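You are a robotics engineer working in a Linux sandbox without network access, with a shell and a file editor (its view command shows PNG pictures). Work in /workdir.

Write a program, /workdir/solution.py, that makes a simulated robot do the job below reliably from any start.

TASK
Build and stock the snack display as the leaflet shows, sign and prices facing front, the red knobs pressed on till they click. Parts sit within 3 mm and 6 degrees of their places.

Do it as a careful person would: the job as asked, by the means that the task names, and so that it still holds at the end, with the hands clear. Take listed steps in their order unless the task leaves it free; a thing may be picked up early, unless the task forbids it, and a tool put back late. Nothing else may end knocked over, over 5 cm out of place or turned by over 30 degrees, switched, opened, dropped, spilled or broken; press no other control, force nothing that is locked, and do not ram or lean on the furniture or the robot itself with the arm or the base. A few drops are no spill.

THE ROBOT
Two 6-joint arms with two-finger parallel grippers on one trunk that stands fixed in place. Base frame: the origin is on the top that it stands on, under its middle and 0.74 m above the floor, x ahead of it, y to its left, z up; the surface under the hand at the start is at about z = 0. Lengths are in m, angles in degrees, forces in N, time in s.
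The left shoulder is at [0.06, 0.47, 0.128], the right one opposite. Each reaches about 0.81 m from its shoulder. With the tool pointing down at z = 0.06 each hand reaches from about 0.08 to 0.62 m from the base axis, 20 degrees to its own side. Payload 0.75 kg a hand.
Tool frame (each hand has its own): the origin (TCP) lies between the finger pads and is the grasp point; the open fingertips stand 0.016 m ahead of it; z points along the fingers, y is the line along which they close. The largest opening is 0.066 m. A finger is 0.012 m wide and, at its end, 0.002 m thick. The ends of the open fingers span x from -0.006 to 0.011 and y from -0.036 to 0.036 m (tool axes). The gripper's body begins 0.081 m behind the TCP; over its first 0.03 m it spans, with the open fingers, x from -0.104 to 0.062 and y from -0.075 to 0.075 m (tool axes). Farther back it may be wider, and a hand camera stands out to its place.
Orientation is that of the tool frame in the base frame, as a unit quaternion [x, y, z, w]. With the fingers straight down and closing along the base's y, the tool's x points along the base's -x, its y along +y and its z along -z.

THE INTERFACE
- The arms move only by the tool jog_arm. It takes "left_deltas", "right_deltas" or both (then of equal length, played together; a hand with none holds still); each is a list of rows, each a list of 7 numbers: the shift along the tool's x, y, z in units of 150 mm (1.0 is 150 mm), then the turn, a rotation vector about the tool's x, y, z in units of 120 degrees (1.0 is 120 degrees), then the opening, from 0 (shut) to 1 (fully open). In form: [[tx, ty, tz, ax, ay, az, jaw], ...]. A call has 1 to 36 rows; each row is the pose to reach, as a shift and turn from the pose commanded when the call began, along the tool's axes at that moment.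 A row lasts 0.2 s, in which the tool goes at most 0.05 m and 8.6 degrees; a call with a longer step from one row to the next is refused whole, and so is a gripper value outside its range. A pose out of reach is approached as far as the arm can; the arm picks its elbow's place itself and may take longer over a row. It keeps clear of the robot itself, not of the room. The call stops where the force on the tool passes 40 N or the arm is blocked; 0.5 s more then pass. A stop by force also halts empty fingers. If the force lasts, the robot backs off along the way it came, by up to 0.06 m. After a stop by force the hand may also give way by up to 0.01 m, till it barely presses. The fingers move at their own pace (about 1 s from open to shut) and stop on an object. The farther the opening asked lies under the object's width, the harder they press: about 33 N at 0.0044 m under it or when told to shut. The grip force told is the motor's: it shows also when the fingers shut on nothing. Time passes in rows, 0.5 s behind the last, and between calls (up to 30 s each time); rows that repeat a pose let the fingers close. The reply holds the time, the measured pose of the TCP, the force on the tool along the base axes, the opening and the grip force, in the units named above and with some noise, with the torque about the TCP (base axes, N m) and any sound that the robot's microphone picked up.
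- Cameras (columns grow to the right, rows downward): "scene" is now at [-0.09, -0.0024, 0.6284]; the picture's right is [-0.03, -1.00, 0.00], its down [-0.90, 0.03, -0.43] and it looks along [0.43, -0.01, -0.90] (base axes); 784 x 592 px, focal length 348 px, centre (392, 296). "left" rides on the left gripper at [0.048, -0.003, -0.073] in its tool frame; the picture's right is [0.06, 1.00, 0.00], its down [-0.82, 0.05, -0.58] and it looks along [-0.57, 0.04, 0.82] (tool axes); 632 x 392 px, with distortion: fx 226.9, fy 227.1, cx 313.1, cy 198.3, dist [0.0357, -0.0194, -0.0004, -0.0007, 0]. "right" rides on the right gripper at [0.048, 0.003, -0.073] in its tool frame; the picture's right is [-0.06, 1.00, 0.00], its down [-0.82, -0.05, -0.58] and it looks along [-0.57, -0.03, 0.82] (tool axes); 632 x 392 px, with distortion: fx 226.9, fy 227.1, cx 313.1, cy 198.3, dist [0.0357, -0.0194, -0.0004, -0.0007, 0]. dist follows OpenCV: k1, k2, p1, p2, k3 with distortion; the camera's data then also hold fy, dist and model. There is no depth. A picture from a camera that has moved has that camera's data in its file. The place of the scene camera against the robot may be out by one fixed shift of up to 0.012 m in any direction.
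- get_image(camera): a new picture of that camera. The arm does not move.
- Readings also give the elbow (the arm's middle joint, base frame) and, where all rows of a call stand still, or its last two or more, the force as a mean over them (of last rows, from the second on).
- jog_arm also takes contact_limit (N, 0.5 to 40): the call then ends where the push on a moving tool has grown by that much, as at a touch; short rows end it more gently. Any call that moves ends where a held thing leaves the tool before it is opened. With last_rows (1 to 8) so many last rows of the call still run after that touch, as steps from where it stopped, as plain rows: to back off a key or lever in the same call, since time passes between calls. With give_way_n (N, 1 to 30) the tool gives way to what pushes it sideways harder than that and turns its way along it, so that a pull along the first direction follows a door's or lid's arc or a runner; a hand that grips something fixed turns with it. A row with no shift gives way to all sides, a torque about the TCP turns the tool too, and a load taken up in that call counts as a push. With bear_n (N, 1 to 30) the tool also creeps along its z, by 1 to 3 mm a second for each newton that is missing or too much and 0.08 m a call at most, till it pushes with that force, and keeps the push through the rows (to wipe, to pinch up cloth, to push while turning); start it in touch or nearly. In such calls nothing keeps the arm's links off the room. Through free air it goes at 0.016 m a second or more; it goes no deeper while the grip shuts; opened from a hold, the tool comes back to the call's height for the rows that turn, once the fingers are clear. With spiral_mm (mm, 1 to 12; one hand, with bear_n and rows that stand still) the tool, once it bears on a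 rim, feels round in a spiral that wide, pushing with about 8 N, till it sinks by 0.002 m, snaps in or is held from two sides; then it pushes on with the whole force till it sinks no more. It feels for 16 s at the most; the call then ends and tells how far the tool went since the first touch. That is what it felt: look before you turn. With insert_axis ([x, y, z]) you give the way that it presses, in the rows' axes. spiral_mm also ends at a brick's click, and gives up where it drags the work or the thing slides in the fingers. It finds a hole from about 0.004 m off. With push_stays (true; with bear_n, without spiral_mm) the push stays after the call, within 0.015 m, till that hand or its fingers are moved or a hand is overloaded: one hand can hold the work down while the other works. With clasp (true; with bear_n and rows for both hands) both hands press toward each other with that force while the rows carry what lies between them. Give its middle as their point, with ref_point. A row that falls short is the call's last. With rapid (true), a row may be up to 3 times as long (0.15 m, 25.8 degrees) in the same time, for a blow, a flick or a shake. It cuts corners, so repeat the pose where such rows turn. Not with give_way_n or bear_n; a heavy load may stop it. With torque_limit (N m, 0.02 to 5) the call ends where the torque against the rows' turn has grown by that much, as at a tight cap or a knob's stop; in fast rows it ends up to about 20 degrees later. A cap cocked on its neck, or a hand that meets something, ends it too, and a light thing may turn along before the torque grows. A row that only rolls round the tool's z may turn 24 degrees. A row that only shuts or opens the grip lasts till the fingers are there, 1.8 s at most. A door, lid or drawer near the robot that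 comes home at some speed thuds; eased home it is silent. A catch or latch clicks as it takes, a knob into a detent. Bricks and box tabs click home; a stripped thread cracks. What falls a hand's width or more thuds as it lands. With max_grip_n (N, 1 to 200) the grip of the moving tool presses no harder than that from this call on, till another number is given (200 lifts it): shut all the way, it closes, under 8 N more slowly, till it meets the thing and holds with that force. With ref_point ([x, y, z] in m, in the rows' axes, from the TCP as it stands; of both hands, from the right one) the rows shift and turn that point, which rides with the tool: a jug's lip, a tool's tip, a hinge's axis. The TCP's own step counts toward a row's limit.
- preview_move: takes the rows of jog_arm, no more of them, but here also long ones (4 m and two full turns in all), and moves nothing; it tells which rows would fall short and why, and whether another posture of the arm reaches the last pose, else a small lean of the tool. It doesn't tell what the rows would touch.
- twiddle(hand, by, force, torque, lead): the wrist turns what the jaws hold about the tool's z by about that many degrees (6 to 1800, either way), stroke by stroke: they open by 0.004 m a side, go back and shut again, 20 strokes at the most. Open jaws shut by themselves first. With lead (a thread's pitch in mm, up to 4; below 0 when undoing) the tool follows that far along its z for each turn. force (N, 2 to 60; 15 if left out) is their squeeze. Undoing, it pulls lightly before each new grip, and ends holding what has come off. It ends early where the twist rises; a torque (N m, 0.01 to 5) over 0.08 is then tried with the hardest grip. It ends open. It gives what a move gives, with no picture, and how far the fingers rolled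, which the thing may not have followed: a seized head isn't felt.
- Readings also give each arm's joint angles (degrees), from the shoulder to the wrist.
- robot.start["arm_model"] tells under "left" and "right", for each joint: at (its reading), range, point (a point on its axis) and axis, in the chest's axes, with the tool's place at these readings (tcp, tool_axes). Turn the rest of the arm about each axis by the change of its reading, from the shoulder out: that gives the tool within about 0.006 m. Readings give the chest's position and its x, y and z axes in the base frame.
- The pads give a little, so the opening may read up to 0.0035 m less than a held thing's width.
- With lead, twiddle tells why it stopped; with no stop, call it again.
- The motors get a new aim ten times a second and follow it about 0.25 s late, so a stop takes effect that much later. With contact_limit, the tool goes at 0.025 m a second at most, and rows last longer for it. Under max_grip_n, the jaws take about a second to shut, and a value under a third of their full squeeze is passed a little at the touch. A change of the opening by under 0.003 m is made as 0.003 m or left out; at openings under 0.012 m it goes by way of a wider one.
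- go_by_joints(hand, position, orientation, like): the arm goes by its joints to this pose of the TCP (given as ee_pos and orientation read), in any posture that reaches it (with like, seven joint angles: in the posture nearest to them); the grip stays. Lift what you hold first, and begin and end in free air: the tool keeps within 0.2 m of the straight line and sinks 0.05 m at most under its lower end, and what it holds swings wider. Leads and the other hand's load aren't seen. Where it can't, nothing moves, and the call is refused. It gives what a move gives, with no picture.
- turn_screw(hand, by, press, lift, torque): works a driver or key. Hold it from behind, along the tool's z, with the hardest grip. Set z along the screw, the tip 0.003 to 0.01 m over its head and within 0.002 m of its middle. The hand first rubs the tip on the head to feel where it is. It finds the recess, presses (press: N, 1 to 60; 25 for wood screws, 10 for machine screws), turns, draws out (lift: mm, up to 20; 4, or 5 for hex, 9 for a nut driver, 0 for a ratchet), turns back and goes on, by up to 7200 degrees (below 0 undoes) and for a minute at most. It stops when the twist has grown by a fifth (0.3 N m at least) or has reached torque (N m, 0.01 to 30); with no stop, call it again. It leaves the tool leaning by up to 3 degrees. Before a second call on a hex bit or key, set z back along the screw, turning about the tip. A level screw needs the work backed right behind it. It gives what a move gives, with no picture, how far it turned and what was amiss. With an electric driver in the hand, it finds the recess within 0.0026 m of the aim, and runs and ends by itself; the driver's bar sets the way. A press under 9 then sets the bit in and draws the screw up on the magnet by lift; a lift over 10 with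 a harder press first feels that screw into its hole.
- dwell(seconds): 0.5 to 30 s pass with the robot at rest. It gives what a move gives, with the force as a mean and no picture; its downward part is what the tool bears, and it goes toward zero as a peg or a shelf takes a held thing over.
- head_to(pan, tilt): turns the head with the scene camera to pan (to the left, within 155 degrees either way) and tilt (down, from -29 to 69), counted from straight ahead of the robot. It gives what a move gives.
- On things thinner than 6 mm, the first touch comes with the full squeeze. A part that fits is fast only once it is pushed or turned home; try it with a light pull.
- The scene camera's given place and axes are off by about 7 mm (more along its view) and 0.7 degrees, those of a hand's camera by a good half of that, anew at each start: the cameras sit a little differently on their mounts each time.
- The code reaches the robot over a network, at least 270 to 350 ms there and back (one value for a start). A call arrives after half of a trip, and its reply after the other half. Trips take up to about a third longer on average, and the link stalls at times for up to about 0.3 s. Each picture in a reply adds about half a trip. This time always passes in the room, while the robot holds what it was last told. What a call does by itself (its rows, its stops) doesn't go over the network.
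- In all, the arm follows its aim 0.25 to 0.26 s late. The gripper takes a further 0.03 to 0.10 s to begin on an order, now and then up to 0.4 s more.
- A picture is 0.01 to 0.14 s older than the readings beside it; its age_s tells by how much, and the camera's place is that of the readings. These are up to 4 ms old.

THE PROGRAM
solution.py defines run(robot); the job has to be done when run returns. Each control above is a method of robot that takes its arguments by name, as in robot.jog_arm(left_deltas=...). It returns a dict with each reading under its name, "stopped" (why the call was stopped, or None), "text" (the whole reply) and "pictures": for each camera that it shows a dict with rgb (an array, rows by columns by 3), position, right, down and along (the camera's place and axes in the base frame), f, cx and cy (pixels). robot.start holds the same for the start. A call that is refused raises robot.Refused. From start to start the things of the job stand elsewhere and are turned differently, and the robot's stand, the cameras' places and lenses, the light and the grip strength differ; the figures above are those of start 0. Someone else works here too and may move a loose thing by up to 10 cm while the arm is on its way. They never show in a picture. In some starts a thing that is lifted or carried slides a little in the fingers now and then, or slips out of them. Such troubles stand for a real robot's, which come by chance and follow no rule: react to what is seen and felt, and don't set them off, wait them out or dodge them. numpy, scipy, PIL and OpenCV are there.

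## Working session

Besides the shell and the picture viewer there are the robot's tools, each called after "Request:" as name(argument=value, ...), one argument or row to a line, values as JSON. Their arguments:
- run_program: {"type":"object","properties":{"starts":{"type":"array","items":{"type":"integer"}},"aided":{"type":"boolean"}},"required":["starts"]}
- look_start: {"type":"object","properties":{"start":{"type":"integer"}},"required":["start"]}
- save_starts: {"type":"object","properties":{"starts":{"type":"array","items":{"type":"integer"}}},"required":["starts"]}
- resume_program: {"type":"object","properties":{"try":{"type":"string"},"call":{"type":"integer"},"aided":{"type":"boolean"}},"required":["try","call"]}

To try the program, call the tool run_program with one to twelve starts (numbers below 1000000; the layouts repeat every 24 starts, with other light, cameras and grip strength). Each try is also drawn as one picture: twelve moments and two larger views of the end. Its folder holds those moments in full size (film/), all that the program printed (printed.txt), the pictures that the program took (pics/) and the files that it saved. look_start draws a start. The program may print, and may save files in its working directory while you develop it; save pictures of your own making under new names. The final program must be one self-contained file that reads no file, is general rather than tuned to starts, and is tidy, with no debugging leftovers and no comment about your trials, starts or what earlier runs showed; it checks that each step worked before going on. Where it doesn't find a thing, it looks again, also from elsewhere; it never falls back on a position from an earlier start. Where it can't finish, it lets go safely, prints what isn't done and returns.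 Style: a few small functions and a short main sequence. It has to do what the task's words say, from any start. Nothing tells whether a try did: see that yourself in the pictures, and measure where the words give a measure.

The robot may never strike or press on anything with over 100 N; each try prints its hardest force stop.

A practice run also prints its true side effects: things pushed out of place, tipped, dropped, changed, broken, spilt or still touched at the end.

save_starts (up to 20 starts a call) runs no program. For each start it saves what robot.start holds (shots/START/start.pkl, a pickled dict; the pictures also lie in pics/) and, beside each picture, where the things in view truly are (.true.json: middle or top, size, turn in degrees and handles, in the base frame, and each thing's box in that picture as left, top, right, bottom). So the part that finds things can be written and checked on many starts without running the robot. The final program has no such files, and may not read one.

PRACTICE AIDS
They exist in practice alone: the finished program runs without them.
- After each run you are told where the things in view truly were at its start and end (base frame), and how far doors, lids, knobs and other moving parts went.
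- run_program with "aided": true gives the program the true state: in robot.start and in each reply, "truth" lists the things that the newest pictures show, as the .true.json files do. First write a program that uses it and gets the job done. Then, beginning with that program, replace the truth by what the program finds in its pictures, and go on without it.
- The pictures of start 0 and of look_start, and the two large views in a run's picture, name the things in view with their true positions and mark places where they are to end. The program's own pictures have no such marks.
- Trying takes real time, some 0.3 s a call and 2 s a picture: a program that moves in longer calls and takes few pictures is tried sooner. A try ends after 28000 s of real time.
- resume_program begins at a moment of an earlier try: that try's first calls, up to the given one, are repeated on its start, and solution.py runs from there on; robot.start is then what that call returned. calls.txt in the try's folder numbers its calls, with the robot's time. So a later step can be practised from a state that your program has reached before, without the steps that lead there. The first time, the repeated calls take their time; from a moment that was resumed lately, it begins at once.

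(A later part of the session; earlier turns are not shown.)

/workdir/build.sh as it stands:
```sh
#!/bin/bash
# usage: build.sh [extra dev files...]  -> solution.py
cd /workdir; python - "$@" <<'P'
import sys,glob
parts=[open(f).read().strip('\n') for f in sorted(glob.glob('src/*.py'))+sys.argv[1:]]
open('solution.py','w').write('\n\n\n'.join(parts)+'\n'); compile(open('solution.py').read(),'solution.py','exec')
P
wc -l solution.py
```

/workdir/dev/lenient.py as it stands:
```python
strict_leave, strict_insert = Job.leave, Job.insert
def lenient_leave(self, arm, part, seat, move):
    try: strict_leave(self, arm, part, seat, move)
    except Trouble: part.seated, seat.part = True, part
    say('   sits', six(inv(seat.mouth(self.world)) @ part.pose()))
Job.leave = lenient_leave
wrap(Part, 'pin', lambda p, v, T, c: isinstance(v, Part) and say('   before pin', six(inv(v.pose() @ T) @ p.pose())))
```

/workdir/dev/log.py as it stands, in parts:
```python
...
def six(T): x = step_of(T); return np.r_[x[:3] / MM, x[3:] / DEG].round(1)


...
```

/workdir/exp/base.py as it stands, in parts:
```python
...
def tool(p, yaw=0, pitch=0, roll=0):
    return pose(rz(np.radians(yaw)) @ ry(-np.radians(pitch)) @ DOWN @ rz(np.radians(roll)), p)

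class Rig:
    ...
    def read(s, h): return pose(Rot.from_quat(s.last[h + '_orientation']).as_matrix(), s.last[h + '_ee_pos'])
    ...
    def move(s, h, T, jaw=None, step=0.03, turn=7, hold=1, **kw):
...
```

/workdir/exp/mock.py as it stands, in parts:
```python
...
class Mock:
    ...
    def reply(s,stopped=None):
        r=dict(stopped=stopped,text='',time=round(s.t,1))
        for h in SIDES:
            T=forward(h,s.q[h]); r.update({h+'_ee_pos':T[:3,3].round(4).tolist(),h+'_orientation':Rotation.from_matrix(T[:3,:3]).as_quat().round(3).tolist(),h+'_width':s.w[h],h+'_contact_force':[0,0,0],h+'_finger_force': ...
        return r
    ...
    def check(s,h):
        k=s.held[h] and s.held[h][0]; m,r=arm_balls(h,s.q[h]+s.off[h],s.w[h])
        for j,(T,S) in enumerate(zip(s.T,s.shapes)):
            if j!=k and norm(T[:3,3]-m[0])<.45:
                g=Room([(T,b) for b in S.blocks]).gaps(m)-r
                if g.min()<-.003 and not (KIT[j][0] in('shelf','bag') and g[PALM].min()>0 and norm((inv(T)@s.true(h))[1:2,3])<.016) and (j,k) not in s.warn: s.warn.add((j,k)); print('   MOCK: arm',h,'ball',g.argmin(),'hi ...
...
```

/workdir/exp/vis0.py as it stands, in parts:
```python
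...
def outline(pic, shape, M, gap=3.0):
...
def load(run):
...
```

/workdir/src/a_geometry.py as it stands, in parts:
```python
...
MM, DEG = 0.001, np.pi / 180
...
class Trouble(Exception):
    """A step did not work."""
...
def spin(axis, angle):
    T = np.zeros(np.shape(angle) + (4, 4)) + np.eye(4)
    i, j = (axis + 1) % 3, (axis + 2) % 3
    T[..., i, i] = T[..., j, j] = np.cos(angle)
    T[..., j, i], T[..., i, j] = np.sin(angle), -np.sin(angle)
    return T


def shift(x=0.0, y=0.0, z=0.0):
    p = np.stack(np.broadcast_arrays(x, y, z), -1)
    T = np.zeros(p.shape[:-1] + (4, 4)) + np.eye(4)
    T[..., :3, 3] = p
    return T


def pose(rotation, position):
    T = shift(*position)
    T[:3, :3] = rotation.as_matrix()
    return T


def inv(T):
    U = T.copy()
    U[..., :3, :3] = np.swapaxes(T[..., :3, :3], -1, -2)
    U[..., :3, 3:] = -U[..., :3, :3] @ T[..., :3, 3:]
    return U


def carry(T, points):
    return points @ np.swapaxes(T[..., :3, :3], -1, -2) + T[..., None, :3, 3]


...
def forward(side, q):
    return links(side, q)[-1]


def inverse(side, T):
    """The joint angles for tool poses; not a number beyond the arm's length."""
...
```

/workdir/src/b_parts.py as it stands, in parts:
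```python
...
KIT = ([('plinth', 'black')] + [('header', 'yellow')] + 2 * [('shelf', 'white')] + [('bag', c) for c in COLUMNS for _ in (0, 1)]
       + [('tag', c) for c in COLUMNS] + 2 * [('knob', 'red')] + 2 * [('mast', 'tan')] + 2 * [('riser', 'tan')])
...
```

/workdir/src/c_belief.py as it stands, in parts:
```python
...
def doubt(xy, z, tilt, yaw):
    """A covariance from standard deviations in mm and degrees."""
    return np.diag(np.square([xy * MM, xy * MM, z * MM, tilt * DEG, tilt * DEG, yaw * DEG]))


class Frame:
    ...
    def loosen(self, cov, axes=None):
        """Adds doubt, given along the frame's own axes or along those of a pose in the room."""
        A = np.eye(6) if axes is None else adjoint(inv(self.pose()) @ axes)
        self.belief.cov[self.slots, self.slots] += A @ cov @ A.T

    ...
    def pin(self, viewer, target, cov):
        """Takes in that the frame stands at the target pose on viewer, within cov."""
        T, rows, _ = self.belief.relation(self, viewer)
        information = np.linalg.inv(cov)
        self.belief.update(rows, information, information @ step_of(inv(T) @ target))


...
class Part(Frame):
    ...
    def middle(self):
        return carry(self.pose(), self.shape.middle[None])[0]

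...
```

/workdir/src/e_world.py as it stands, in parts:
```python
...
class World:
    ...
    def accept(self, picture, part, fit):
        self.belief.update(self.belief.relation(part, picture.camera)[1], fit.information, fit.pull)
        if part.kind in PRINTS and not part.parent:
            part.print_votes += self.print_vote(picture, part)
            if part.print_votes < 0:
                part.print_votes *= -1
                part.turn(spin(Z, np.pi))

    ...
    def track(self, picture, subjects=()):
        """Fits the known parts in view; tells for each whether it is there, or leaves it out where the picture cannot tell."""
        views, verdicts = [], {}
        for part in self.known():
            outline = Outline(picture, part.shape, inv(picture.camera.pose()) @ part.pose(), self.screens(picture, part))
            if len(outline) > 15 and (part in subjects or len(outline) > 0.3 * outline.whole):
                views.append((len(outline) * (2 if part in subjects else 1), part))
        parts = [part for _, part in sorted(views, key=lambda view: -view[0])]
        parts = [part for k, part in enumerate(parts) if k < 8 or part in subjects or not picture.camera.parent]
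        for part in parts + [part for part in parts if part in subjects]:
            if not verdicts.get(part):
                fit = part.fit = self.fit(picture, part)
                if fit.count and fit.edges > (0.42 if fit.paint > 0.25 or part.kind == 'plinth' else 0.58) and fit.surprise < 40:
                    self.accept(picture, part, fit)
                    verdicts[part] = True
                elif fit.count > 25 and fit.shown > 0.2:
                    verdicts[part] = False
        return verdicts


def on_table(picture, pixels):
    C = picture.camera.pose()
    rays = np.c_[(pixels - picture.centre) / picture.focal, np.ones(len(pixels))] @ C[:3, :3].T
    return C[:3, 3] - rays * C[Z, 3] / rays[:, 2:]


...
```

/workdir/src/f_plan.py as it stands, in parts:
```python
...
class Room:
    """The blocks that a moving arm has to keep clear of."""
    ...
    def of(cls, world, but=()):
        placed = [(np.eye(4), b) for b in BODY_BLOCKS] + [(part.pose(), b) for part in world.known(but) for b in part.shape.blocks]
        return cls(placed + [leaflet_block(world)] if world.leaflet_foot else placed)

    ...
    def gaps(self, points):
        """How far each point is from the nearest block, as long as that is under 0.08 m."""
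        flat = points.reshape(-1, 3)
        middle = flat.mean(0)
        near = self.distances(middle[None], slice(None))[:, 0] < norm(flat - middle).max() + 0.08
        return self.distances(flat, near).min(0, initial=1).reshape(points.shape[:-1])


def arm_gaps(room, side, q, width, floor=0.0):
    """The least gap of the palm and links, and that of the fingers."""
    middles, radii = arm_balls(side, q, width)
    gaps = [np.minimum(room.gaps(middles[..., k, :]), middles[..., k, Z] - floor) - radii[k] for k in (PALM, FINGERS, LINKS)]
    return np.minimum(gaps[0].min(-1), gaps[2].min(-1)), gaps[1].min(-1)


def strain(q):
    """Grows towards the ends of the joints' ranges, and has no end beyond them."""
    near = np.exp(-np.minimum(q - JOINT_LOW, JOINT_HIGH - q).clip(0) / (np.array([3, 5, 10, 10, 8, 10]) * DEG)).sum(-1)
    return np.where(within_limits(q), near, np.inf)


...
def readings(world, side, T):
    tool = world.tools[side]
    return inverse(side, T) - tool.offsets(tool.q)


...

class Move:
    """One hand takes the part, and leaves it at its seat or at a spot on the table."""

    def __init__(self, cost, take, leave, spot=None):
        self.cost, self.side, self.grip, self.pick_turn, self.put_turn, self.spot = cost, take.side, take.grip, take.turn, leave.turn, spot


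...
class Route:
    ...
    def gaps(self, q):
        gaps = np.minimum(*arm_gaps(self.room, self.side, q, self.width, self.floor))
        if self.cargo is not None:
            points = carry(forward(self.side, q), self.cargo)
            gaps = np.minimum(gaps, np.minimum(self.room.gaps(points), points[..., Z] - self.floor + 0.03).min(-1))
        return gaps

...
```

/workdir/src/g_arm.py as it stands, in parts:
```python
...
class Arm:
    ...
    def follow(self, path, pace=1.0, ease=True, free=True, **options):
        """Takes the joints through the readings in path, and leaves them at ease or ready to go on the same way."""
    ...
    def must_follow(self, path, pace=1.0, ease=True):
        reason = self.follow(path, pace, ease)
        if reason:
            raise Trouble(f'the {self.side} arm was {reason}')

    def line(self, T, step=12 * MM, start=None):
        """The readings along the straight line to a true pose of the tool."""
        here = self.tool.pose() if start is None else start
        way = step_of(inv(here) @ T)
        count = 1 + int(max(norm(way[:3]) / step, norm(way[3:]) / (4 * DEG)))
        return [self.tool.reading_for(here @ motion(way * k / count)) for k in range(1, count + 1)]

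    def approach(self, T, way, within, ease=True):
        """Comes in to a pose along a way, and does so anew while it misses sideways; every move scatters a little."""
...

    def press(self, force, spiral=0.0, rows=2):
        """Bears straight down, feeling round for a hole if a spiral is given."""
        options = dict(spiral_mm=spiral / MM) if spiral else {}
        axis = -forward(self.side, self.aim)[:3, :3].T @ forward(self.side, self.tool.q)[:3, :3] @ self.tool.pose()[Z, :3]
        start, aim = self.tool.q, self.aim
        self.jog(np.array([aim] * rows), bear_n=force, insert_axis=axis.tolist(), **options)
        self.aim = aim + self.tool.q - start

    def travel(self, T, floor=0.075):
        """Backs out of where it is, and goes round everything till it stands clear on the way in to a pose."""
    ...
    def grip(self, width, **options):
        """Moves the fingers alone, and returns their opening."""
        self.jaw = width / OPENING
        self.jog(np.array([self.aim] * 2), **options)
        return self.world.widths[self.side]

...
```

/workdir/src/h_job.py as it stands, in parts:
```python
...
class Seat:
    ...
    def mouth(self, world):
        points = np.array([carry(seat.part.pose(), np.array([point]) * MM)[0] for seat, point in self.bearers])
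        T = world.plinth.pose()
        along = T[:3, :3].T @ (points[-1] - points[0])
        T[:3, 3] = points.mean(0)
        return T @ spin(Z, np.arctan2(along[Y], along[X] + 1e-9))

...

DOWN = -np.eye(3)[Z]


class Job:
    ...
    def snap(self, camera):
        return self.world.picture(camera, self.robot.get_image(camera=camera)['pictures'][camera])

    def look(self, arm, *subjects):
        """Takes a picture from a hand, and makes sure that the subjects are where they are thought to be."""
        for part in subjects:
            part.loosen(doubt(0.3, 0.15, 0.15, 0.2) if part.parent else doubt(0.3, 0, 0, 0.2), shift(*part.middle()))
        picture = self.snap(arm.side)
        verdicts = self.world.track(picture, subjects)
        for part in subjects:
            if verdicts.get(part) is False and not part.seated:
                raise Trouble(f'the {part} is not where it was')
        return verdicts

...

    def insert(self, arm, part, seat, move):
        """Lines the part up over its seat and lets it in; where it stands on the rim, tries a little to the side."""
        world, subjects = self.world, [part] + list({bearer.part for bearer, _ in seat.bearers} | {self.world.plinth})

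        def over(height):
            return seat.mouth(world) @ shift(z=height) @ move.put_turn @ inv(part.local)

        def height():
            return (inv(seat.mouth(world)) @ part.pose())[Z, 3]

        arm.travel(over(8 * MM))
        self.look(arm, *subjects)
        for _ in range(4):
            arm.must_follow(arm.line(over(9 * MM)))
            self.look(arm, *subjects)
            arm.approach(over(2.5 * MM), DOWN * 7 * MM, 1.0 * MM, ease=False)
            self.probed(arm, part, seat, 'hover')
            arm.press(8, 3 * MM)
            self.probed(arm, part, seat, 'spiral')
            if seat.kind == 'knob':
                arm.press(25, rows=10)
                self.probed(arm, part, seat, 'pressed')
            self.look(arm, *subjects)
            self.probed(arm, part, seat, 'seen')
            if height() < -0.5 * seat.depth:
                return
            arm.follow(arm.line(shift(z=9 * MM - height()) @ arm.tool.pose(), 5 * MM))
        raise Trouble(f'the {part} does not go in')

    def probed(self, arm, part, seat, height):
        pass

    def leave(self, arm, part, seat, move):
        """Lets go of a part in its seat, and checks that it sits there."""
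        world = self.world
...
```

```bash
cd /workdir; cat exp/mock.py; cat runs/014_start0/log.txt; cat runs/014_start9/log.txt | head -70
```

```text
"""python exp/mock.py LAYOUT [seed]: runs solution.py on a crude kinematic stand-in"""
import sys,pickle,os,time
exec(compile(open(os.environ.get('SOL','/workdir/solution.py')).read(),'solution.py','exec'))
np.set_printoptions(suppress=True,linewidth=200,precision=2)
RGB={'black':(70,70,72),'yellow':(225,185,20),'white':(235,235,230),'pink':(215,75,120),'green':(50,150,50),'blue':(35,85,175),'red':(190,25,22),'tan':(205,170,100)}
class Mock:
    class Refused(Exception): pass
    def __init__(s,n,seed=0):
        s.rng=r=np.random.default_rng(seed+n); L=pickle.load(open('/workdir/exp/layouts.pkl','rb'))[n]; st=pickle.load(open(f'/workdir/shots/{n}/start.pkl','rb'))
        s.T=[T.copy() for T in L['poses']]; s.leaf=L['leaf']; s.data=st['pictures']; s.t=0; s.calls=s.pics=0; s.warn=set(); s.shapes=[SHAPES[k] for k,_ in KIT]
        s.q={h:joints_in(st,h) for h in SIDES}; s.cmd={h:forward(h,s.q[h]) for h in SIDES}; s.w=dict.fromkeys(SIDES,0.066); s.held=dict.fromkeys(SIDES)
        s.off={h:r.normal(0,1.1*DEG,6) for h in SIDES}; s.h=np.array([0.15,.9,0.5,0.3,0.33,0.15])*DEG*r.uniform(.85,1.15,6)
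        s.nom={h:inv(s.cmd[h])@pose_of_picture(s.data[h]) for h in SIDES}; s.scene=pose_of_picture(s.data['scene'])
        s.err={c:motion(r.normal(0,[.002]*3+[.003]*3)*(2 if c=='scene' else 1)) for c in s.data}
        s.start=dict(s.reply(),pictures={c:s.render(c) for c in s.data})
    def true(s,h): return forward(h,s.q[h]+s.off[h])
    def reply(s,stopped=None):
        r=dict(stopped=stopped,text='',time=round(s.t,1))
        for h in SIDES:
            T=forward(h,s.q[h]); r.update({h+'_ee_pos':T[:3,3].round(4).tolist(),h+'_orientation':Rotation.from_matrix(T[:3,:3]).as_quat().round(3).tolist(),h+'_width':s.w[h],h+'_contact_force':[0,0,0],h+'_finger_force':0})
        return r
    def render(s,c):
        d=dict(s.data[c]); d.pop('dist',0); C0=s.scene if c=='scene' else forward(c,s.q[c])@s.nom[c]; C=(s.scene if c=='scene' else s.true(c)@s.nom[c])@s.err[c]; M=inv(C)
        d.update(position=C0[:3,3],right=C0[:3,0],down=C0[:3,1],along=C0[:3,2]); H,W=d['rgb'].shape[:2]; im=np.zeros((2*H,2*W,3),'u1')+np.array([178,130,85],'u1')
        def poly(P,col):
            P=carry(M,P); Q=[]
            for a,b in zip(P,np.roll(P,-1,0)):
                if a[2]>.01: Q.append(a)
                if (a[2]>.01)!=(b[2]>.01): Q.append(a+(b-a)*(.01-a[2])/(b[2]-a[2]))
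            if len(Q)>2: Q=np.array(Q); cv2.fillConvexPoly(im,(((d['f']*Q[:,:2]/Q[:,2:]+[d['cx'],d['cy']])*2+.5).clip(-9000,9000)*16).astype('i4'),[float(x) for x in col],8,4)
        a,b=s.leaf; n=np.cross([0,0,1],unit(b-a))*.13+[0,0,.27]; poly(np.array([a,b,b+n,a+n]),(230,230,228))
        items=[(k,T,S,RGB[KIT[k][1]]) for k,(T,S) in enumerate(zip(s.T,s.shapes))]; faces=[]
        if c!='scene': items.append((-1,s.true(c),fingers(s.w[c]),(30,30,32)))
        for k,T,S,col in items:
            eye=(inv(T)@C)[:3,3]; kind=KIT[k][0] if k>=0 else ''
            for j,(P,V) in enumerate(zip(S.planes,S.hulls)):
                dist=9 if kind=='plinth' and j==0 else 1+norm(carry(T,V.mean(0)[None])[0]-C[:3,3])-.3*T[2,3]+.1*(kind=='shelf')-(k<0)
                for p in P[P[:,:3]@eye>P[:,3]]:
                    v=V[abs(V@p[:3]-p[3])<3e-6]
                    if len(v)<3: continue
                    u=v-v.mean(0); v=v[np.argsort(np.arctan2(np.cross(u[0],u)@p[:3],u@u[0]))]
                    faces.append((dist,carry(T,v),np.array(RGB['tan'] if kind=='plinth' and j else col)*(.78+.22*(T[:3,:3]@p[:3])@[-.4,.3,.86])))
                if j==0:
                    rims={'plinth':[(disc(12.5,x,78),20) for x in (-98,98)]+[(rect(37,15,x,-82),20) for x in (-66,0,66)],'shelf':[(disc(4.4,x),24) for x in (-108,108)]+[(rect(53,27,x),24) for x in (-66,0,66)]}.get(kind,[])
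                    faces+=[(dist-1e-6,carry(T,np.c_[r,np.full(len(r),z)]*MM),np.array(col)*.55) for r,z in rims if eye[2]>z*MM]
                if (kind,j) in (('tag',0),('header',2)) and eye[1]<-.007:
                    x,y,z=(12,-7,(16,29)) if kind=='tag' else (60,-3,(18,38)); faces.append((dist-1e-6,carry(T,np.array([[-x,y,z[0]],[x,y,z[0]],[x,y,z[1]],[-x,y,z[1]]])*MM),(240,240,240) if kind=='tag' else (200,30,30)))
        for _,P,col in sorted(faces,key=lambda f:-f[0]): poly(P,col)
        d['rgb']=np.clip(cv2.GaussianBlur(cv2.resize(im,(W,H),interpolation=cv2.INTER_AREA),(0,0),.7)+s.rng.normal(0,2,(H,W,3)),0,255).astype('u1'); return d
    def get_image(s,camera): s.t+=.5; s.pics+=1; return dict(pictures={camera:s.render(camera)})
    def head_to(s,pan,tilt):
        s.scene=shift(-.08,0,.64)@spin(Z,pan*DEG)@pose(Rotation.from_matrix([[0,0,1],[-1,0,0],[0,-1,0]]),(0,0,0))@spin(X,-tilt*DEG); return s.reply()
    def preview_move(s,**k): return dict(text='every row is in reach',stopped=None)
    def dwell(s,seconds): return s.reply()
    def check(s,h):
        k=s.held[h] and s.held[h][0]; m,r=arm_balls(h,s.q[h]+s.off[h],s.w[h])
        for j,(T,S) in enumerate(zip(s.T,s.shapes)):
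            if j!=k and norm(T[:3,3]-m[0])<.45:
                g=Room([(T,b) for b in S.blocks]).gaps(m)-r
                if g.min()<-.003 and not (KIT[j][0] in('shelf','bag') and g[PALM].min()>0 and norm((inv(T)@s.true(h))[1:2,3])<.016) and (j,k) not in s.warn: s.warn.add((j,k)); print('   MOCK: arm',h,'ball',g.argmin(),'hits',KIT[j],round(g.min()*1e3,1))
    def jog_arm(s,left_deltas=None,right_deltas=None,**o):
        h='left' if left_deltas else 'right'; rows=np.array(left_deltas or right_deltas); s.calls+=1; s.t+=.9+.2*len(rows)
        P=s.cmd[h]@motion(rows[:,:6]*([.15]*3+[120*DEG]*3)); D=step_of(inv(np.array([s.cmd[h],*P[:-1]]))@P)
        if len(rows)>36 or norm(D[:,:3]).max()>.05 or norm(D[:,3:]).max()>8.6*DEG or not 0<=rows[:,6].min()<=rows[:,6].max()<=1: raise s.Refused('rows')
        if 'bear_n' in o:
            k=s.held[h][0]; kind=KIT[k][0]; U=s.T[k]; r=(inv(s.T[0])@U)[:3,3]/MM
            z=0 if abs(r[0])>130 or abs(r[1])>102 else dict(mast=6,header=149,knob=204,riser=20,shelf=20 if r[1]<0 else 60,bag=28 if r[1]<0 else 68,tag=8)[kind]
            s.q[h]=inverse(h,shift(z=z*MM-U[2,3])@forward(h,s.q[h])); s.cmd[h]=forward(h,s.q[h]); s.T[k]=s.true(h)@s.held[h][1]; return s.reply()
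        if abs(rows[:,:6]).max()>1e-9: P=P@motion(s.rng.normal(0,[.0005]*3+[.003]*3))
        for T,row in zip(P,rows):
            a=inverse(h,T)
            if not np.isfinite(a).all() or a[0]>76.3*DEG+s.h[0]: s.cmd[h]=forward(h,s.q[h]); return dict(s.reply(),**{h+' hand out of reach':1})
            s.cmd[h]=T; s.q[h]=np.clip(s.q[h],a-s.h,a+s.h); w=row[6]*.066; E=s.true(h)
            if s.held[h]:
                k,G,wd=s.held[h]; s.T[k]=E@G
                if w>wd: s.held[h]=None
            elif w<s.w[h]-.002:
                for k,U in enumerate(s.T):
                    if k and norm(U[:3,3]-E[:3,3])<.25:
                        for G,wd in [(g.pose,g.width) for g in GRIPS[KIT[k][0]]]:
                            d=step_of(inv(U@ALIKE[KIT[k][0]]@G)@E); ok=(norm(d[:,:3])<.006)&(norm(d[:,3:])<9*DEG)
                            if ok.any() and w<wd<s.w[h]+.001: s.held[h]=(k,inv(E)@U,wd)
            s.w[h]=s.held[h][2]-.001 if s.held[h] else w; s.check(h)
        return s.reply()
if __name__=='__main__':
    m=Mock(int(sys.argv[1]),int(sys.argv[2]) if len(sys.argv)>2 else 0); os.makedirs('/tmp/mock',exist_ok=True); os.chdir('/tmp/mock'); t0=time.time(); run(m)
    print('MOCK sim %.0f s, %d calls, %d pictures, cpu %.0f s'%(m.t,m.calls,m.pics,time.time()-t0))
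    print(*[f'{KIT[k][0]}{((inv(m.T[0])@T)[:3,3]*1000).round(1).tolist()}' for k,T in enumerate(m.T) if k and norm((inv(m.T[0])@T)[:2,3])<.14])
   3    5.2 survey
   6   11.3    look
   6   11.3    vote header -0.04 paleness 0.11
   6   11.3    vote pink tag 0.07 paleness 0.15
   6   11.3    vote green tag 0.38 paleness -0.04
   6   11.3    vote blue tag 0.15 paleness -1.72
   6   11.3    missing: | loose: plinth[342, -74, 18] header[490, 256, 27] shelf[302, 351, 12] shelf[-4, 256, 12] pink_bag[240, -297, 40] pink_bag[410, -436, 40] green_bag[330, -431, 40] green_bag[149, -210, 40] blue_bag[93, -312, 40] blue_bag[256, -463, 40] pink_tag[378, -525, 16] green_tag[262, -373, 16] blue_tag[368, -259, 16] knob[187, 369, 16] knob[222, 231, 16] mast[417, -238, 104] mast[419, -355, 104] riser[169, 3, 27] riser[76, -61, 27]
   8   20.9    vote blue tag 0.46 paleness 0.58
   8   20.9    look plinth:ok(e0.86 p0.96 s14 n298 d29.5/4.6)
  11   28.9    look plinth:ok(e0.87 p0.90 s4 n297 d3.3/1.2)
  14   40.3    look plinth:ok(e0.87 p0.98 s2 n395 d1.5/0.4)
  14   40.3    faults left [ 1.5  0.5 -0.4 -0.5 -3.8  4.1]
  18   53.3    look plinth:ok(e0.86 p0.93 s8 n321 d23.3/5.8)
  20   59.3    vote blue tag 0.45 paleness 0.43
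  20   59.3    look plinth:ok(e0.89 p0.99 s7 n346 d5.3/1.1)
  23   68.8    look plinth:ok(e0.89 p0.79 s1 n360 d0.6/0.2)
  23   68.8    faults right [ 0.9  0.3  0.3 -5.1  0.7 -1.1]
  23   68.8 ===== left mast
  23   68.8 pick mast [ 422. -240.  104.] right w18@0,130 lean50 cost0.1
  24   72.5    grip 32.0 -> 31.9 0.2 tool moved [1.2 0.9 0.5]
  26   75.8    vote pink tag 0.88 paleness 0.45
  26   75.8    look mast:ok(e0.73 p0.70 s8 n185 d3.1/0.2)
  28   81.5    approached [ 2.   0.  -0.6  0.1 -0.1  0.2] in 2
  29   83.2    grip 0.0 -> 15.2 33.2 tool moved [ 0.  -0.1  0. ]
  31   85.2    vote pink tag 0.94 paleness 0.43
  31   85.2    look mast:ok(e0.79 p0.26 s1 n178 d1.3/0.4)
  31   85.2    in hand [ 1.3 -0.9 -2.4 -0.4 -0.   0. ]
  31   85.2 insert
  34   97.1    look plinth:ok(e0.86 p1.00 s0 n62 d0.4/0.0) mast:ok(e0.80 p0.28 s7 n177 d1.0/0.6)
  36  101.0    look plinth:ok(e0.93 p0.99 s1 n58 d0.3/0.2) mast:ok(e0.83 p0.27 s1 n175 d0.3/0.2)
  40  108.7    approached [ 1.3 -1.3 -0.2  0.3  0.2 -0.1] in 4
  40  108.7    probed [-1.2 -1.6  3.6 -0.1  0.2  0.3] F [1.1, 0.9, 0.2] hover
  41  127.0    reply {'the right tool went since the first touch': [0.0013, 0.001, -0.0034]}
  41  127.0    probed [-8.3  1.3 -5.2  0.2  2.1 -1. ] F [1.5, 1.3, 10.3] spiral
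  42  127.0    look plinth:ok(e0.91 p1.00 s0 n55 d0.1/0.1) mast:NO(e0.34 p0.25 s15 n156 d0.5/0.7)
  42  127.0 TROUBLE in look : the mast is not where it was
  42  127.0 Traceback (most recent call last):
  File "solution.py", line 1627, in run
    else: final_run(robot)
          ~~~~~~~~~^^^^^^^
  File "solution.py", line 1511, in run
    job.build()
    ~~~~~~~~~^^
  File "solution.py", line 1504, in build
    self.install(seat)
    ~~~~~~~~~~~~^^^^^^
  File "solution.py", line 1567, in g
    try: r = f(*a, **k)
             ~^^^^^^^^^
  File "solution.py", line 1497, in install
    self.insert(arm, part, seat, move)
    ~~~~~~~~~~~^^^^^^^^^^^^^^^^^^^^^^^
  File "solution.py", line 1567, in g
    try: r = f(*a, **k)
             ~^^^^^^^^^
  File "solution.py", line 1567, in g
    try: r = f(*a, **k)
             ~^^^^^^^^^
  File "solution.py", line 1463, in insert
    self.look(arm, *subjects)
    ~~~~~~~~~^^^^^^^^^^^^^^^^
  File "solution.py", line 1567, in g
    try: r = f(*a, **k)
             ~^^^^^^^^^
  File "solution.py", line 1349, in look
    raise Trouble(f'the {part} is not where it was')
<run_path>.Trouble: the mast is not where it was

  42  127.0 end; cpu 15
   3    5.4 survey
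   6   11.5    look
   6   11.5    vote header -0.1 paleness 0.13
   6   11.5    vote pink tag 0.04 paleness 0.08
   6   11.5    vote blue tag -0.38 paleness 0.70
   6   11.5    missing: blue bag | loose: plinth[352, 74, 18] header[602, 400, 27] shelf[309, 402, 12] shelf[393, 379, 12] pink_bag[316, -350, 40] pink_bag[349, -440, 40] green_bag[88, 23, 40] green_bag[119, -105, 40] blue_bag[232, -256, 40] pink_tag[262, -115, 16] green_tag[162, 225, 16] blue_tag[199, -366, 16] knob[225, 455, 16] knob[229, 380, 16] mast[422, -101, 104] mast[407, -214, 104] riser[156, 289, 27] riser[455, 319, 27]
   8   21.5    look plinth:ok(e0.89 p0.94 s1 n373 d12.4/2.4)
  10   27.8    look plinth:ok(e0.86 p0.98 s4 n350 d3.1/0.3)
  13   37.8    vote header 0.35 paleness 0.16
  13   37.8    look plinth:ok(e0.89 p0.87 s1 n318 d0.6/0.3)
  13   37.8    faults left [-0.4  0.2  0.2  1.1  1.2  0.7]
  16   47.1    vote header 0.36 paleness 0.17
  16   47.1    look plinth:ok(e0.85 p0.98 s6 n380 d12.9/3.3)
  18   55.0    vote pink tag -1.07 paleness -0.03
  18   55.0    look plinth:ok(e0.88 p0.95 s5 n305 d5.0/1.0)
  22   69.2    look plinth:ok(e0.87 p0.92 s1 n375 d1.0/0.3)
  22   69.2    faults right [ 0.7  0.3 -0.  -3.   1.9  2.3]
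  22   69.2 ===== left mast
  24   79.1 pick mast [ 424. -106.  104.] left w18@0,130 lean60 cost0.2
  25   80.8    grip 32.0 -> 32.0 0.0 tool moved [0.1 0.6 1.1]
  27   85.3    look mast:ok(e0.69 p0.97 s4 n202 d3.5/0.2)
  29   90.8    approached [-0.5 -0.3  0.1 -0.2 -0.2 -0.3] in 2
  30   92.4    grip 0.0 -> 14.7 32.6 tool moved [-0.5 -0.4  0.6]
  32   94.5    look mast:ok(e0.75 p0.86 s3 n197 d2.1/1.0)
  32   94.5    in hand [-0.3 -1.6 -0.6 -0.6  0.5  0. ]
  32   94.5 insert
  35  106.9    vote header 0.4 paleness 0.16
  35  106.9    look plinth:ok(e0.72 p0.95 s1 n36 d1.2/0.1) mast:ok(e0.80 p0.09 s4 n196 d0.5/0.4)
  37  110.5    vote header 0.45 paleness 0.17
  37  110.5    look plinth:ok(e0.62 p1.00 s0 n31 d0.1/0.0) mast:ok(e0.80 p0.11 s1 n195 d0.2/0.1)
  39  114.5    approached [-0.3 -0.6 -0.5  0.2 -0.3  0.2] in 2
  39  114.5    probed [-0.9 -1.5  2.6 -0.3  0.2  0.1] F [-0.9, -1.0, 1.5] hover
  40  132.4    reply {'the left tool went since the first touch': [0.0012, 0.0004, -0.0012]}
  40  132.4    probed [-0.8  4.8 -2.6  1.   0.2 -0.3] F [-1.7, 4.4, 7.7] spiral
  41  132.4    vote header 0.51 paleness 0.17
  41  132.4    look plinth:ok(e0.49 p1.00 s0 n34 d0.3/0.0) mast:NO(e0.55 p0.12 s3 n173 d0.6/0.3)
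  41  132.4 TROUBLE in look : the mast is not where it was
  41  132.4 Traceback (most recent call last):
  File "solution.py", line 1627, in run
    else: final_run(robot)
          ~~~~~~~~~^^^^^^^
  File "solution.py", line 1511, in run
    job.build()
    ~~~~~~~~~^^
  File "solution.py", line 1504, in build
    self.install(seat)
    ~~~~~~~~~~~~^^^^^^
  File "solution.py", line 1567, in g
    try: r = f(*a, **k)
             ~^^^^^^^^^
  File "solution.py", line 1497, in install
    self.insert(arm, part, seat, move)
    ~~~~~~~~~~~^^^^^^^^^^^^^^^^^^^^^^^
  File "solution.py", line 1567, in g
    try: r = f(*a, **k)
             ~^^^^^^^^^
  File "solution.py", line 1567, in g
    try: r = f(*a, **k)
             ~^^^^^^^^^
  File "solution.py", line 1463, in insert
    self.look(arm, *subjects)
    ~~~~~~~~~^^^^^^^^^^^^^^^^
  File "solution.py", line 1567, in g
    try: r = f(*a, **k)
             ~^^^^^^^^^
  File "solution.py", line 1349, in look
    raise Trouble(f'the {part} is not where it was')
<run_path>.Trouble: the mast is not where it was

  41  132.4 end; cpu 15
```

View /workdir/start0/pics/000_scene.png

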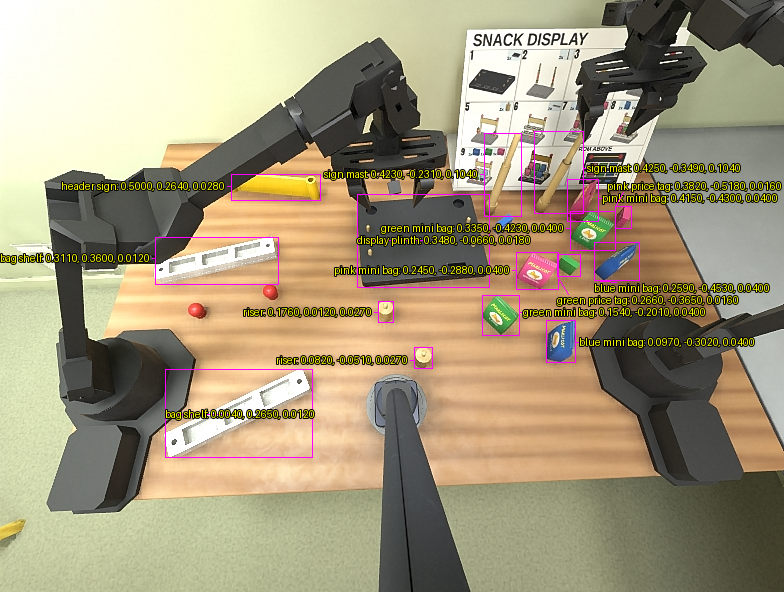

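```bash
cd /workdir; python - <<'P'
import re
s=open('src/h_job.py').read()
a=s.index("    def insert(self"); b=s.index("    def probed(")
s=s[:a]+'''    def insert(self, arm, part, seat, move):
        """Lines the part up over its seat and lets it in; where it stands on the rim, lifts it and looks again."""
        world, subjects = self.world, [part] + list({bearer.part for bearer, _ in seat.bearers} | {self.world.plinth})

        def way(entry):
            return seat.mouth(world) @ entry @ move.put_turn @ inv(part.local)

        def height():
            return (inv(seat.mouth(world)) @ part.pose())[Z, 3]

        entry = min(entries(part.kind, seat.depth), key=lambda entry: awkwardness(world, arm.side, part, way(entry), move.grip.width))
        arm.travel(way(entry)[0])
        self.look(arm, *subjects)
        for attempt in range(8):
            arm.must_follow(arm.line(way(entry)[0]))
            self.look(arm, *subjects)
            arm.approach(way(entry)[1], way(entry)[1, :3, 3] - way(entry)[0, :3, 3], 1.3 * MM, ease=False)
            self.probed(arm, part, seat, 'hover', six(entry[1]))
            stop = arm.feel(way(entry)[2:4], 8)
            self.probed(arm, part, seat, 'entered', six(entry[3]))
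            if height() < entry[3, Z, 3] + 2.5 * MM:
                arm.feel(way(entry)[4:], 8)
                self.probed(arm, part, seat, 'down')
                if seat.kind == 'knob':
                    arm.press(25, rows=10)
                    self.probed(arm, part, seat, 'pressed')
                self.look(arm, *subjects)
                self.probed(arm, part, seat, 'seen')
                if height() < -0.5 * seat.depth:
                    return
            arm.follow(arm.line(shift(z=entry[0, Z, 3] - height()) @ arm.tool.pose(), 5 * MM))
        raise Trouble(f'the {part} does not go in')

'''+s[b:]
s=s.replace("def probed(self, arm, part, seat, height)","def probed(self, arm, part, seat, *_)")
s=s.replace('''            part.loosen(doubt(0.3, 0.15, 0.15, 0.2) if part.parent else doubt(0.3, 0, 0, 0.2), shift(*part.middle()))
        picture = self.snap(arm.side)
        verdicts = self.world.track(picture, subjects)
''','''            if part is arm.load:
                part.loosen(SLIP / 64, arm.tool.pose())
            else:
                part.loosen(doubt(0.3, 0.15, 0.15, 0.2) if part.parent else doubt(0.3, 0, 0, 0.2), shift(*part.middle()))
        picture = self.snap(arm.side)
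        verdicts = self.world.track(picture, subjects)
        if verdicts.get(arm.load) is False:
            arm.load.loosen(SLIP, arm.tool.pose())
            verdicts[arm.load] = self.world.confirm(picture, arm.load)
''')
s=s.replace('''DOWN = -np.eye(3)[Z]
''','''DOWN = -np.eye(3)[Z]
SLIP = np.diag(np.square([4 * MM, 0.5 * MM, 4 * MM, 1.5 * DEG, 6 * DEG, 1.5 * DEG]))
''')
open('src/h_job.py','w').write(s)

s=open('src/e_world.py').read()
a=s.index("            if not verdicts.get(part):\n                fit = part.fit"); b=s.index("def on_table(")
s=s[:a]+'''            if not verdicts.get(part) and (verdict := self.confirm(picture, part)) is not None:
                verdicts[part] = verdict
        return verdicts

    def confirm(self, picture, part):
        """Takes in the fit of a part if it is there; None where the picture cannot tell."""
        fit = self.fit(picture, part)
        if fit.count and fit.edges > (0.42 if fit.paint > 0.25 or part.kind == 'plinth' else 0.58) and fit.surprise < 40:
            self.accept(picture, part, fit)
            return True
        return False if fit.count > 25 and fit.shown > 0.2 else None


'''+s[b:]
open('src/e_world.py','w').write(s)

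s=open('src/f_plan.py').read()
s=s.replace('''class Move:
''','''# The half sizes of a part's foot (mm), how far it is tipped about y and x to let its lowest point in first, and -1 if it goes over a pin.
TIPS = {'mast': (12, 12, [(12, 0), (0, 12)], 1), 'header': (6, 6, [(0, 7)], -1), 'bag': (26, 13, [(5, 10)], 1), 'tag': (18, 7, [(6, 13)], 1)}


def entries(kind, depth):
    """Ways into a seat, as poses over its mouth: the lowest point dips in beside the wall, leans on it, and the part rights itself."""
    half_x, half_y, tips, sense = TIPS.get(kind, (0, 0, [(0, 0)], 0))
    aside, height, share = np.array([(-4, 8, 1), (-3.5, 2, 1), (1.2, -4, 1), (1.2, -5, 1), (0.4, -6, 0), (0, -depth / MM - 4, 0)]).T
    return [shift(sense * np.sign(x) * aside * MM, sense * np.sign(y) * aside * MM, (height + share * (half_x * abs(x) + half_y * abs(y)) * DEG) * MM)
            @ spin(X, -share * y * DEG) @ spin(Y, share * x * DEG)
            for x, y in sorted({(s * x, t * y) for x, y in tips for s in (-1, 1) for t in (-1, 1)})]


def awkwardness(world, side, part, poses, width):
    """How hard on the joints and how near to other things the poses of a hand with its load are."""
    room = Room.of(world, [part])
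    palm, tips = arm_gaps(room, side, inverse(side, poses[:-1]), width)
    top = room.gaps(carry(poses[:-1] @ part.local, part.shape.outline[part.shape.outline[:, Z] > 20 * MM]))
    cost = strain(readings(world, side, poses)).max() + 3 * np.exp(-palm.min() / (10 * MM)) + 3 * np.exp(-min(tips.min(), top.min(initial=1)) / (2 * MM))
    return np.nan_to_num(cost, nan=np.inf)


class Move:
''')
open('src/f_plan.py','w').write(s)

s=open('src/g_arm.py').read()
s=s.replace('''    def press(self''','''    def feel(self, poses, force):
        """Creeps through true poses of the tool till something pushes back with the force."""
        path = [q for a, b in zip([self.tool.pose(), *poses], poses) for q in self.line(b, 1.5 * MM, a)]
        return self.follow(path, ease=False, free=False, contact_limit=force)

    def press(self''')
open('src/g_arm.py','w').write(s)
P
sed -i 's/count = 1 + int(max(norm(way\[:3\]) \/ step, norm(way\[3:\]) \/ (4 \* DEG)))/count = 1 + int(max(norm(way[:3]) \/ step, norm(way[3:]) \/ (4 * DEG)))/' src/g_arm.py
grep -n "def line" -A8 src/g_arm.py
```

```text
58:    def line(self, T, step=12 * MM, start=None):
59-        """The readings along the straight line to a true pose of the tool."""
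60-        here = self.tool.pose() if start is None else start
61-        way = step_of(inv(here) @ T)
62-        count = 1 + int(max(norm(way[:3]) / step, norm(way[3:]) / (4 * DEG)))
63-        return [self.tool.reading_for(here @ motion(way * k / count)) for k in range(1, count + 1)]
64-
65-    def approach(self, T, way, within, ease=True):
66-        """Comes in to a pose along a way, and does so anew while it misses sideways; every move scatters a little."""
```

```bash
cd /workdir; python - <<'P'
s=open('exp/mock.py').read()
s=s.replace('''        if 'bear_n' in o:
            k=s.held[h][0]; kind=KIT[k][0]; U=s.T[k]; r=(inv(s.T[0])@U)[:3,3]/MM
            z=0 if abs(r[0])>130 or abs(r[1])>102 else dict(mast=6,header=149,knob=204,riser=20,shelf=20 if r[1]<0 else 60,bag=28 if r[1]<0 else 68,tag=8)[kind]
''','''        z=None
        if s.held[h]:
            k=s.held[h][0]; kind=KIT[k][0]; U=s.T[k]; r=(inv(s.T[0])@U)[:3,3]/MM
            z=0 if abs(r[0])>130 or abs(r[1])>102 else dict(mast=6,header=149,knob=204,riser=20,shelf=20 if r[1]<0 else 60,bag=28 if r[1]<0 else 68,tag=8)[kind]
            if z and 'contact_limit' in o and s.rng.random()<.15: z+=14
        if 'bear_n' in o:
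''')
s=s.replace('''            s.w[h]=s.held[h][2]-.001 if s.held[h] else w; s.check(h)
''','''            s.w[h]=s.held[h][2]-.001 if s.held[h] else w; s.check(h)
            if 'contact_limit' in o and z is not None and s.T[k][2,3]<z*MM: s.cmd[h]=forward(h,s.q[h]); return s.reply('contact')
''')
open('exp/mock.py','w').write(s)
P
./build.sh dev/log.py dev/lenient.py; export OMP_NUM_THREADS=1; time python exp/mock.py 0; grep -n "TROUBLE\|Error" /tmp/mock/log.txt; sed -n '/left mast/,/right mast/p' /tmp/mock/log.txt
```

```text
1679 solution.py
MOCK sim 971 s, 319 calls, 141 pictures, cpu 119 s
header[-1.6, 77.8, 147.5] shelf[0.3, 24.0, 58.9] shelf[-0.3, -35.7, 19.9] bag[-64.6, -34.2, 26.9] bag[-67.1, 21.0, 67.1] bag[-0.9, 22.7, 67.8] bag[-0.2, -36.6, 27.8] bag[64.8, -37.2, 26.8] bag[66.0, 24.2, 67.0] tag[-66.5, -82.1, 6.9] tag[0.2, -82.9, 6.6] tag[66.5, -82.1, 6.6] knob[-96.3, 78.4, 204.0] knob[96.5, 77.3, 204.0] mast[-97.7, 79.4, 4.8] mast[96.8, 78.2, 5.6] riser[-107.8, 23.1, 19.8] riser[107.1, 24.4, 19.0]
351: 299  633.9 TROUBLE in leave : the pink bag sits 3.4 mm and 0.3 degrees off
411: 346  733.6 TROUBLE in leave : the green bag sits 3.6 mm and 2.2 degrees off
441: 371  784.9 TROUBLE in leave : the pink bag sits 3.0 mm and 1.3 degrees off
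  22   55.6 ===== left mast
  22   55.6 pick mast [ 423. -232.  104.] right w18@0,130 lean50 cost0.1
  23   57.4    grip 32.0 -> 32.0 0 tool moved [ 0. -0.  0.]
  26   65.2    vote pink tag 0.87 paleness 0.98
  26   65.2    look mast:ok(e0.82 p1.00 s0 n189 d0.9/0.1)
  27   68.2    approached [-0.8  0.5  0.1 -0.5  0.2 -0.1] in 1
  28   69.5    grip 0.0 -> 17.0 0 tool moved [0. 0. 0.]
  30   71.6    vote pink tag 0.92 paleness 0.98
  30   71.6    look mast:ok(e0.64 p0.85 s1 n189 d1.2/0.4)
  30   71.6    in hand [ 0.2 -1.1  0.7 -0.4 -0.3  0. ]
  30   71.6 insert
  33   83.3    look plinth:ok(e0.95 p1.00 s0 n72 d0.1/0.1) mast:ok(e0.68 p0.85 s0 n189 d0.1/0.0)
  35   86.1    look plinth:ok(e0.97 p1.00 s0 n57 d0.0/0.0) mast:ok(e0.68 p0.85 s0 n189 d0.0/0.0)
  36   88.1    approached [-0.7 -0.1 -0.5  0.3  0.  -0.3] in 1
  36   88.1    probed [-2.7  0.   4.1  0.1 12.   0.4] F [0, 0, 0] hover [-3.5  0.   4.5  0.  12.   0. ]
  37   90.4    probed [ 1.2 -0.4 -1.8 -0.2 12.   0.3] F [0, 0, 0] entered [ 1.2  0.  -2.5  0.  12.   0. ]
  38   97.1    reply {'stopped': 'contact'}
  38   97.1    probed [ 0.6  0.6 -3.2 -0.1 12.   0.4] F [0, 0, 0] down
  39   97.1    look plinth:ok(e0.97 p1.00 s0 n46 d0.1/0.0) mast:ok(e0.67 p0.84 s0 n178 d0.3/0.1)
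  39   97.1    probed [ 1.   0.6 -3.1 -0.1 11.9  0.3] F [0, 0, 0] seen
  42  101.4    look plinth:ok(e0.97 p1.00 s0 n58 d0.0/0.0) mast:ok(e0.68 p0.85 s0 n189 d0.3/0.1)
  43  103.4    approached [-0.5  0.6  1.1 -0.3  0.1  0.5] in 1
  43  103.4    probed [-4.4  0.3  3.6 -0.2 12.1 -0.5] F [0, 0, 0] hover [-3.5  0.   4.5  0.  12.   0. ]
  44  105.7    probed [ 0.2  1.4 -2.3  0.3 12.1 -0.2] F [0, 0, 0] entered [ 1.2  0.  -2.5  0.  12.   0. ]
  45  112.2    reply {'stopped': 'contact'}
  45  112.2    probed [  0.2   1.3 -15.2   0.1   0.2  -0.3] F [0, 0, 0] down
  46  112.2    look plinth:ok(e0.93 p1.00 s0 n64 d0.2/0.0) mast:ok(e0.67 p0.84 s0 n177 d0.3/0.1)
  46  112.2    probed [  0.5   1.2 -14.9   0.1   0.2  -0.3] F [0, 0, 0] seen
  46  112.2 leave; in hand [ 0.2 -1.1  0.8 -0.4 -0.4  0. ]
  47  114.0    grip 23.0 -> 23.0 0 tool moved [ 0. -0.  0.]
  48  116.3    backed off [-0.91  0.39  1.21]
  49  116.3    look plinth:ok(e0.94 p1.00 s0 n113 d0.1/0.0) mast:ok(e0.84 p1.00 s0 n176 d0.8/0.2)
  49  116.3    before pin [ 0.6  1.3 -0.3  0.2  0.3 -0.3]
  49  116.3    sits [  0.3   0.9 -14.2   0.1   0.3  -0. ]
  49  116.3 ===== right mast
real	2m0.090s
user	1m55.906s
sys	0m4.438s
```

Request:
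run_program(
  starts=[0,9],
)

```text
start 0: the program ran to its end; ended at 324 s after 148 calls; force stops 0; side effects: display sign is still touched; picture: runs/015_start0/film.png
truly, at the start (base frame, m): display plinth middle [0.348, -0.066, 0.018], turned -87.0 degrees; riser middle [0.176, 0.012, 0.027], turned -144.0 degrees; bag shelf middle [0.004, 0.265, 0.012], turned 115.0 degrees; pink mini bag middle [0.245, -0.288, 0.04], turned 56.0 degrees; green mini bag middle [0.335, -0.423, 0.04], turned -132.0 degrees; blue mini bag middle [0.097, -0.302, 0.04], turned 164.0 degrees; sign mast middle [0.423, -0.231, 0.104], turned -82.0 degrees; riser middle [0.082, -0.051, 0.027], turned 103.0 degrees; bag shelf middle [0.311, 0.36, 0.012], turned -77.0 degrees; pink mini bag middle [0.415, -0.43, 0.04], turned -34.0 degrees; green mini bag middle [0.154, -0.201, 0.04], turned 37.0 degrees; blue mini bag middle [0.259, -0.453, 0.04], turned 123.0 degrees; sign mast middle [0.425, -0.349, 0.104], turned -67.0 degrees; header sign middle [0.5, 0.264, 0.028], turned 81.0 degrees; pink price tag middle [0.382, -0.518, 0.016], turned 153.0 degrees; green price tag middle [0.266, -0.365, 0.016], turned 44.0 degrees
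truly, at the end (base frame, m): display plinth middle [0.348, -0.066, 0.018], turned -87.0 degrees; riser middle [0.176, 0.012, 0.027], turned -144.0 degrees; bag shelf middle [0.004, 0.265, 0.012], turned 115.0 degrees; pink mini bag middle [0.245, -0.288, 0.04], turned 56.0 degrees; green mini bag middle [0.335, -0.423, 0.04], turned -132.0 degrees; blue mini bag middle [0.097, -0.302, 0.04], turned 164.0 degrees; sign mast middle [0.421, 0.036, 0.114], turned 53.0 degrees; riser middle [0.082, -0.051, 0.027], turned 103.0 degrees; bag shelf middle [0.311, 0.36, 0.012], turned -77.0 degrees; pink mini bag middle [0.415, -0.43, 0.04], turned -34.0 degrees; green mini bag middle [0.154, -0.201, 0.04], turned 37.0 degrees; blue mini bag middle [0.259, -0.453, 0.04], turned 123.0 degrees; sign mast middle [0.432, -0.16, 0.114], turned -29.0 degrees; header sign middle [0.423, -0.063, 0.256], turned 93.0 degrees; pink price tag middle [0.382, -0.518, 0.016], turned 153.0 degrees; green price tag middle [0.266, -0.365, 0.016], turned 44.0 degrees
olution.py", line 1608, in g
    try: r = f(*a, **k)
             ~^^^^^^^^^
  File "solution.py", line 1608, in g
    try: r = f(*a, **k)
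             ~^^^^^^^^^
  File "solution.py", line 1509, in insert
    raise Trouble(f'the {part} does not go in')
<run_path>.Trouble: the header does not go in

start 9: the program ran to its end; ended at 318 s after 132 calls; force stops 0; side effects: display sign is still touched; picture: runs/015_start9/film.png
truly, at the start (base frame, m): display plinth middle [0.359, 0.072, 0.018], turned -91.0 degrees; riser middle [0.164, 0.288, 0.027], turned -64.0 degrees; bag shelf middle [0.318, 0.401, 0.012], turned -86.0 degrees; pink mini bag middle [0.322, -0.352, 0.04], turned -80.0 degrees; green mini bag middle [0.096, 0.022, 0.04], turned -82.0 degrees; blue mini bag middle [0.238, -0.257, 0.04], turned -76.0 degrees; sign mast middle [0.43, -0.103, 0.104], turned -95.0 degrees; riser middle [0.464, 0.318, 0.027], turned 145.0 degrees; bag shelf middle [0.402, 0.378, 0.012], turned -90.0 degrees; pink mini bag middle [0.355, -0.442, 0.04], turned -10.0 degrees; green mini bag middle [0.126, -0.105, 0.04], turned -55.0 degrees; blue mini bag middle [0.44, -0.394, 0.04], turned 117.0 degrees; sign mast middle [0.415, -0.216, 0.104], turned -66.0 degrees; header sign middle [0.612, 0.399, 0.028], turned 91.0 degrees; pink price tag middle [0.269, -0.115, 0.016], turned -48.0 degrees; green price tag middle [0.169, 0.224, 0.016], turned 73.0 degrees
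truly, at the end (base frame, m): display plinth middle [0.359, 0.072, 0.018], turned -91.0 degrees; riser middle [0.164, 0.288, 0.027], turned -64.0 degrees; bag shelf middle [0.318, 0.401, 0.012], turned -86.0 degrees; pink mini bag middle [0.322, -0.352, 0.04], turned -80.0 degrees; green mini bag middle [0.096, 0.022, 0.04], turned -82.0 degrees; blue mini bag middle [0.238, -0.257, 0.04], turned -76.0 degrees; sign mast middle [0.44, 0.168, 0.114], turned 10.0 degrees; riser middle [0.464, 0.318, 0.027], turned 145.0 degrees; bag shelf middle [0.402, 0.378, 0.012], turned -90.0 degrees; pink mini bag middle [0.355, -0.442, 0.04], turned -10.0 degrees; green mini bag middle [0.126, -0.105, 0.04], turned -55.0 degrees; blue mini bag middle [0.44, -0.394, 0.04], turned 117.0 degrees; sign mast middle [0.435, -0.028, 0.114], turned -32.0 degrees; header sign middle [0.432, 0.071, 0.255], turned 89.0 degrees; pink price tag middle [0.269, -0.115, 0.016], turned -48.0 degrees; green price tag middle [0.169, 0.224, 0.016], turned 73.0 degrees
olution.py", line 1608, in g
    try: r = f(*a, **k)
             ~^^^^^^^^^
  File "solution.py", line 1608, in g
    try: r = f(*a, **k)
             ~^^^^^^^^^
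  File "solution.py", line 1509, in insert
    raise Trouble(f'the {part} does not go in')
<run_path>.Trouble: the header does not go in
```

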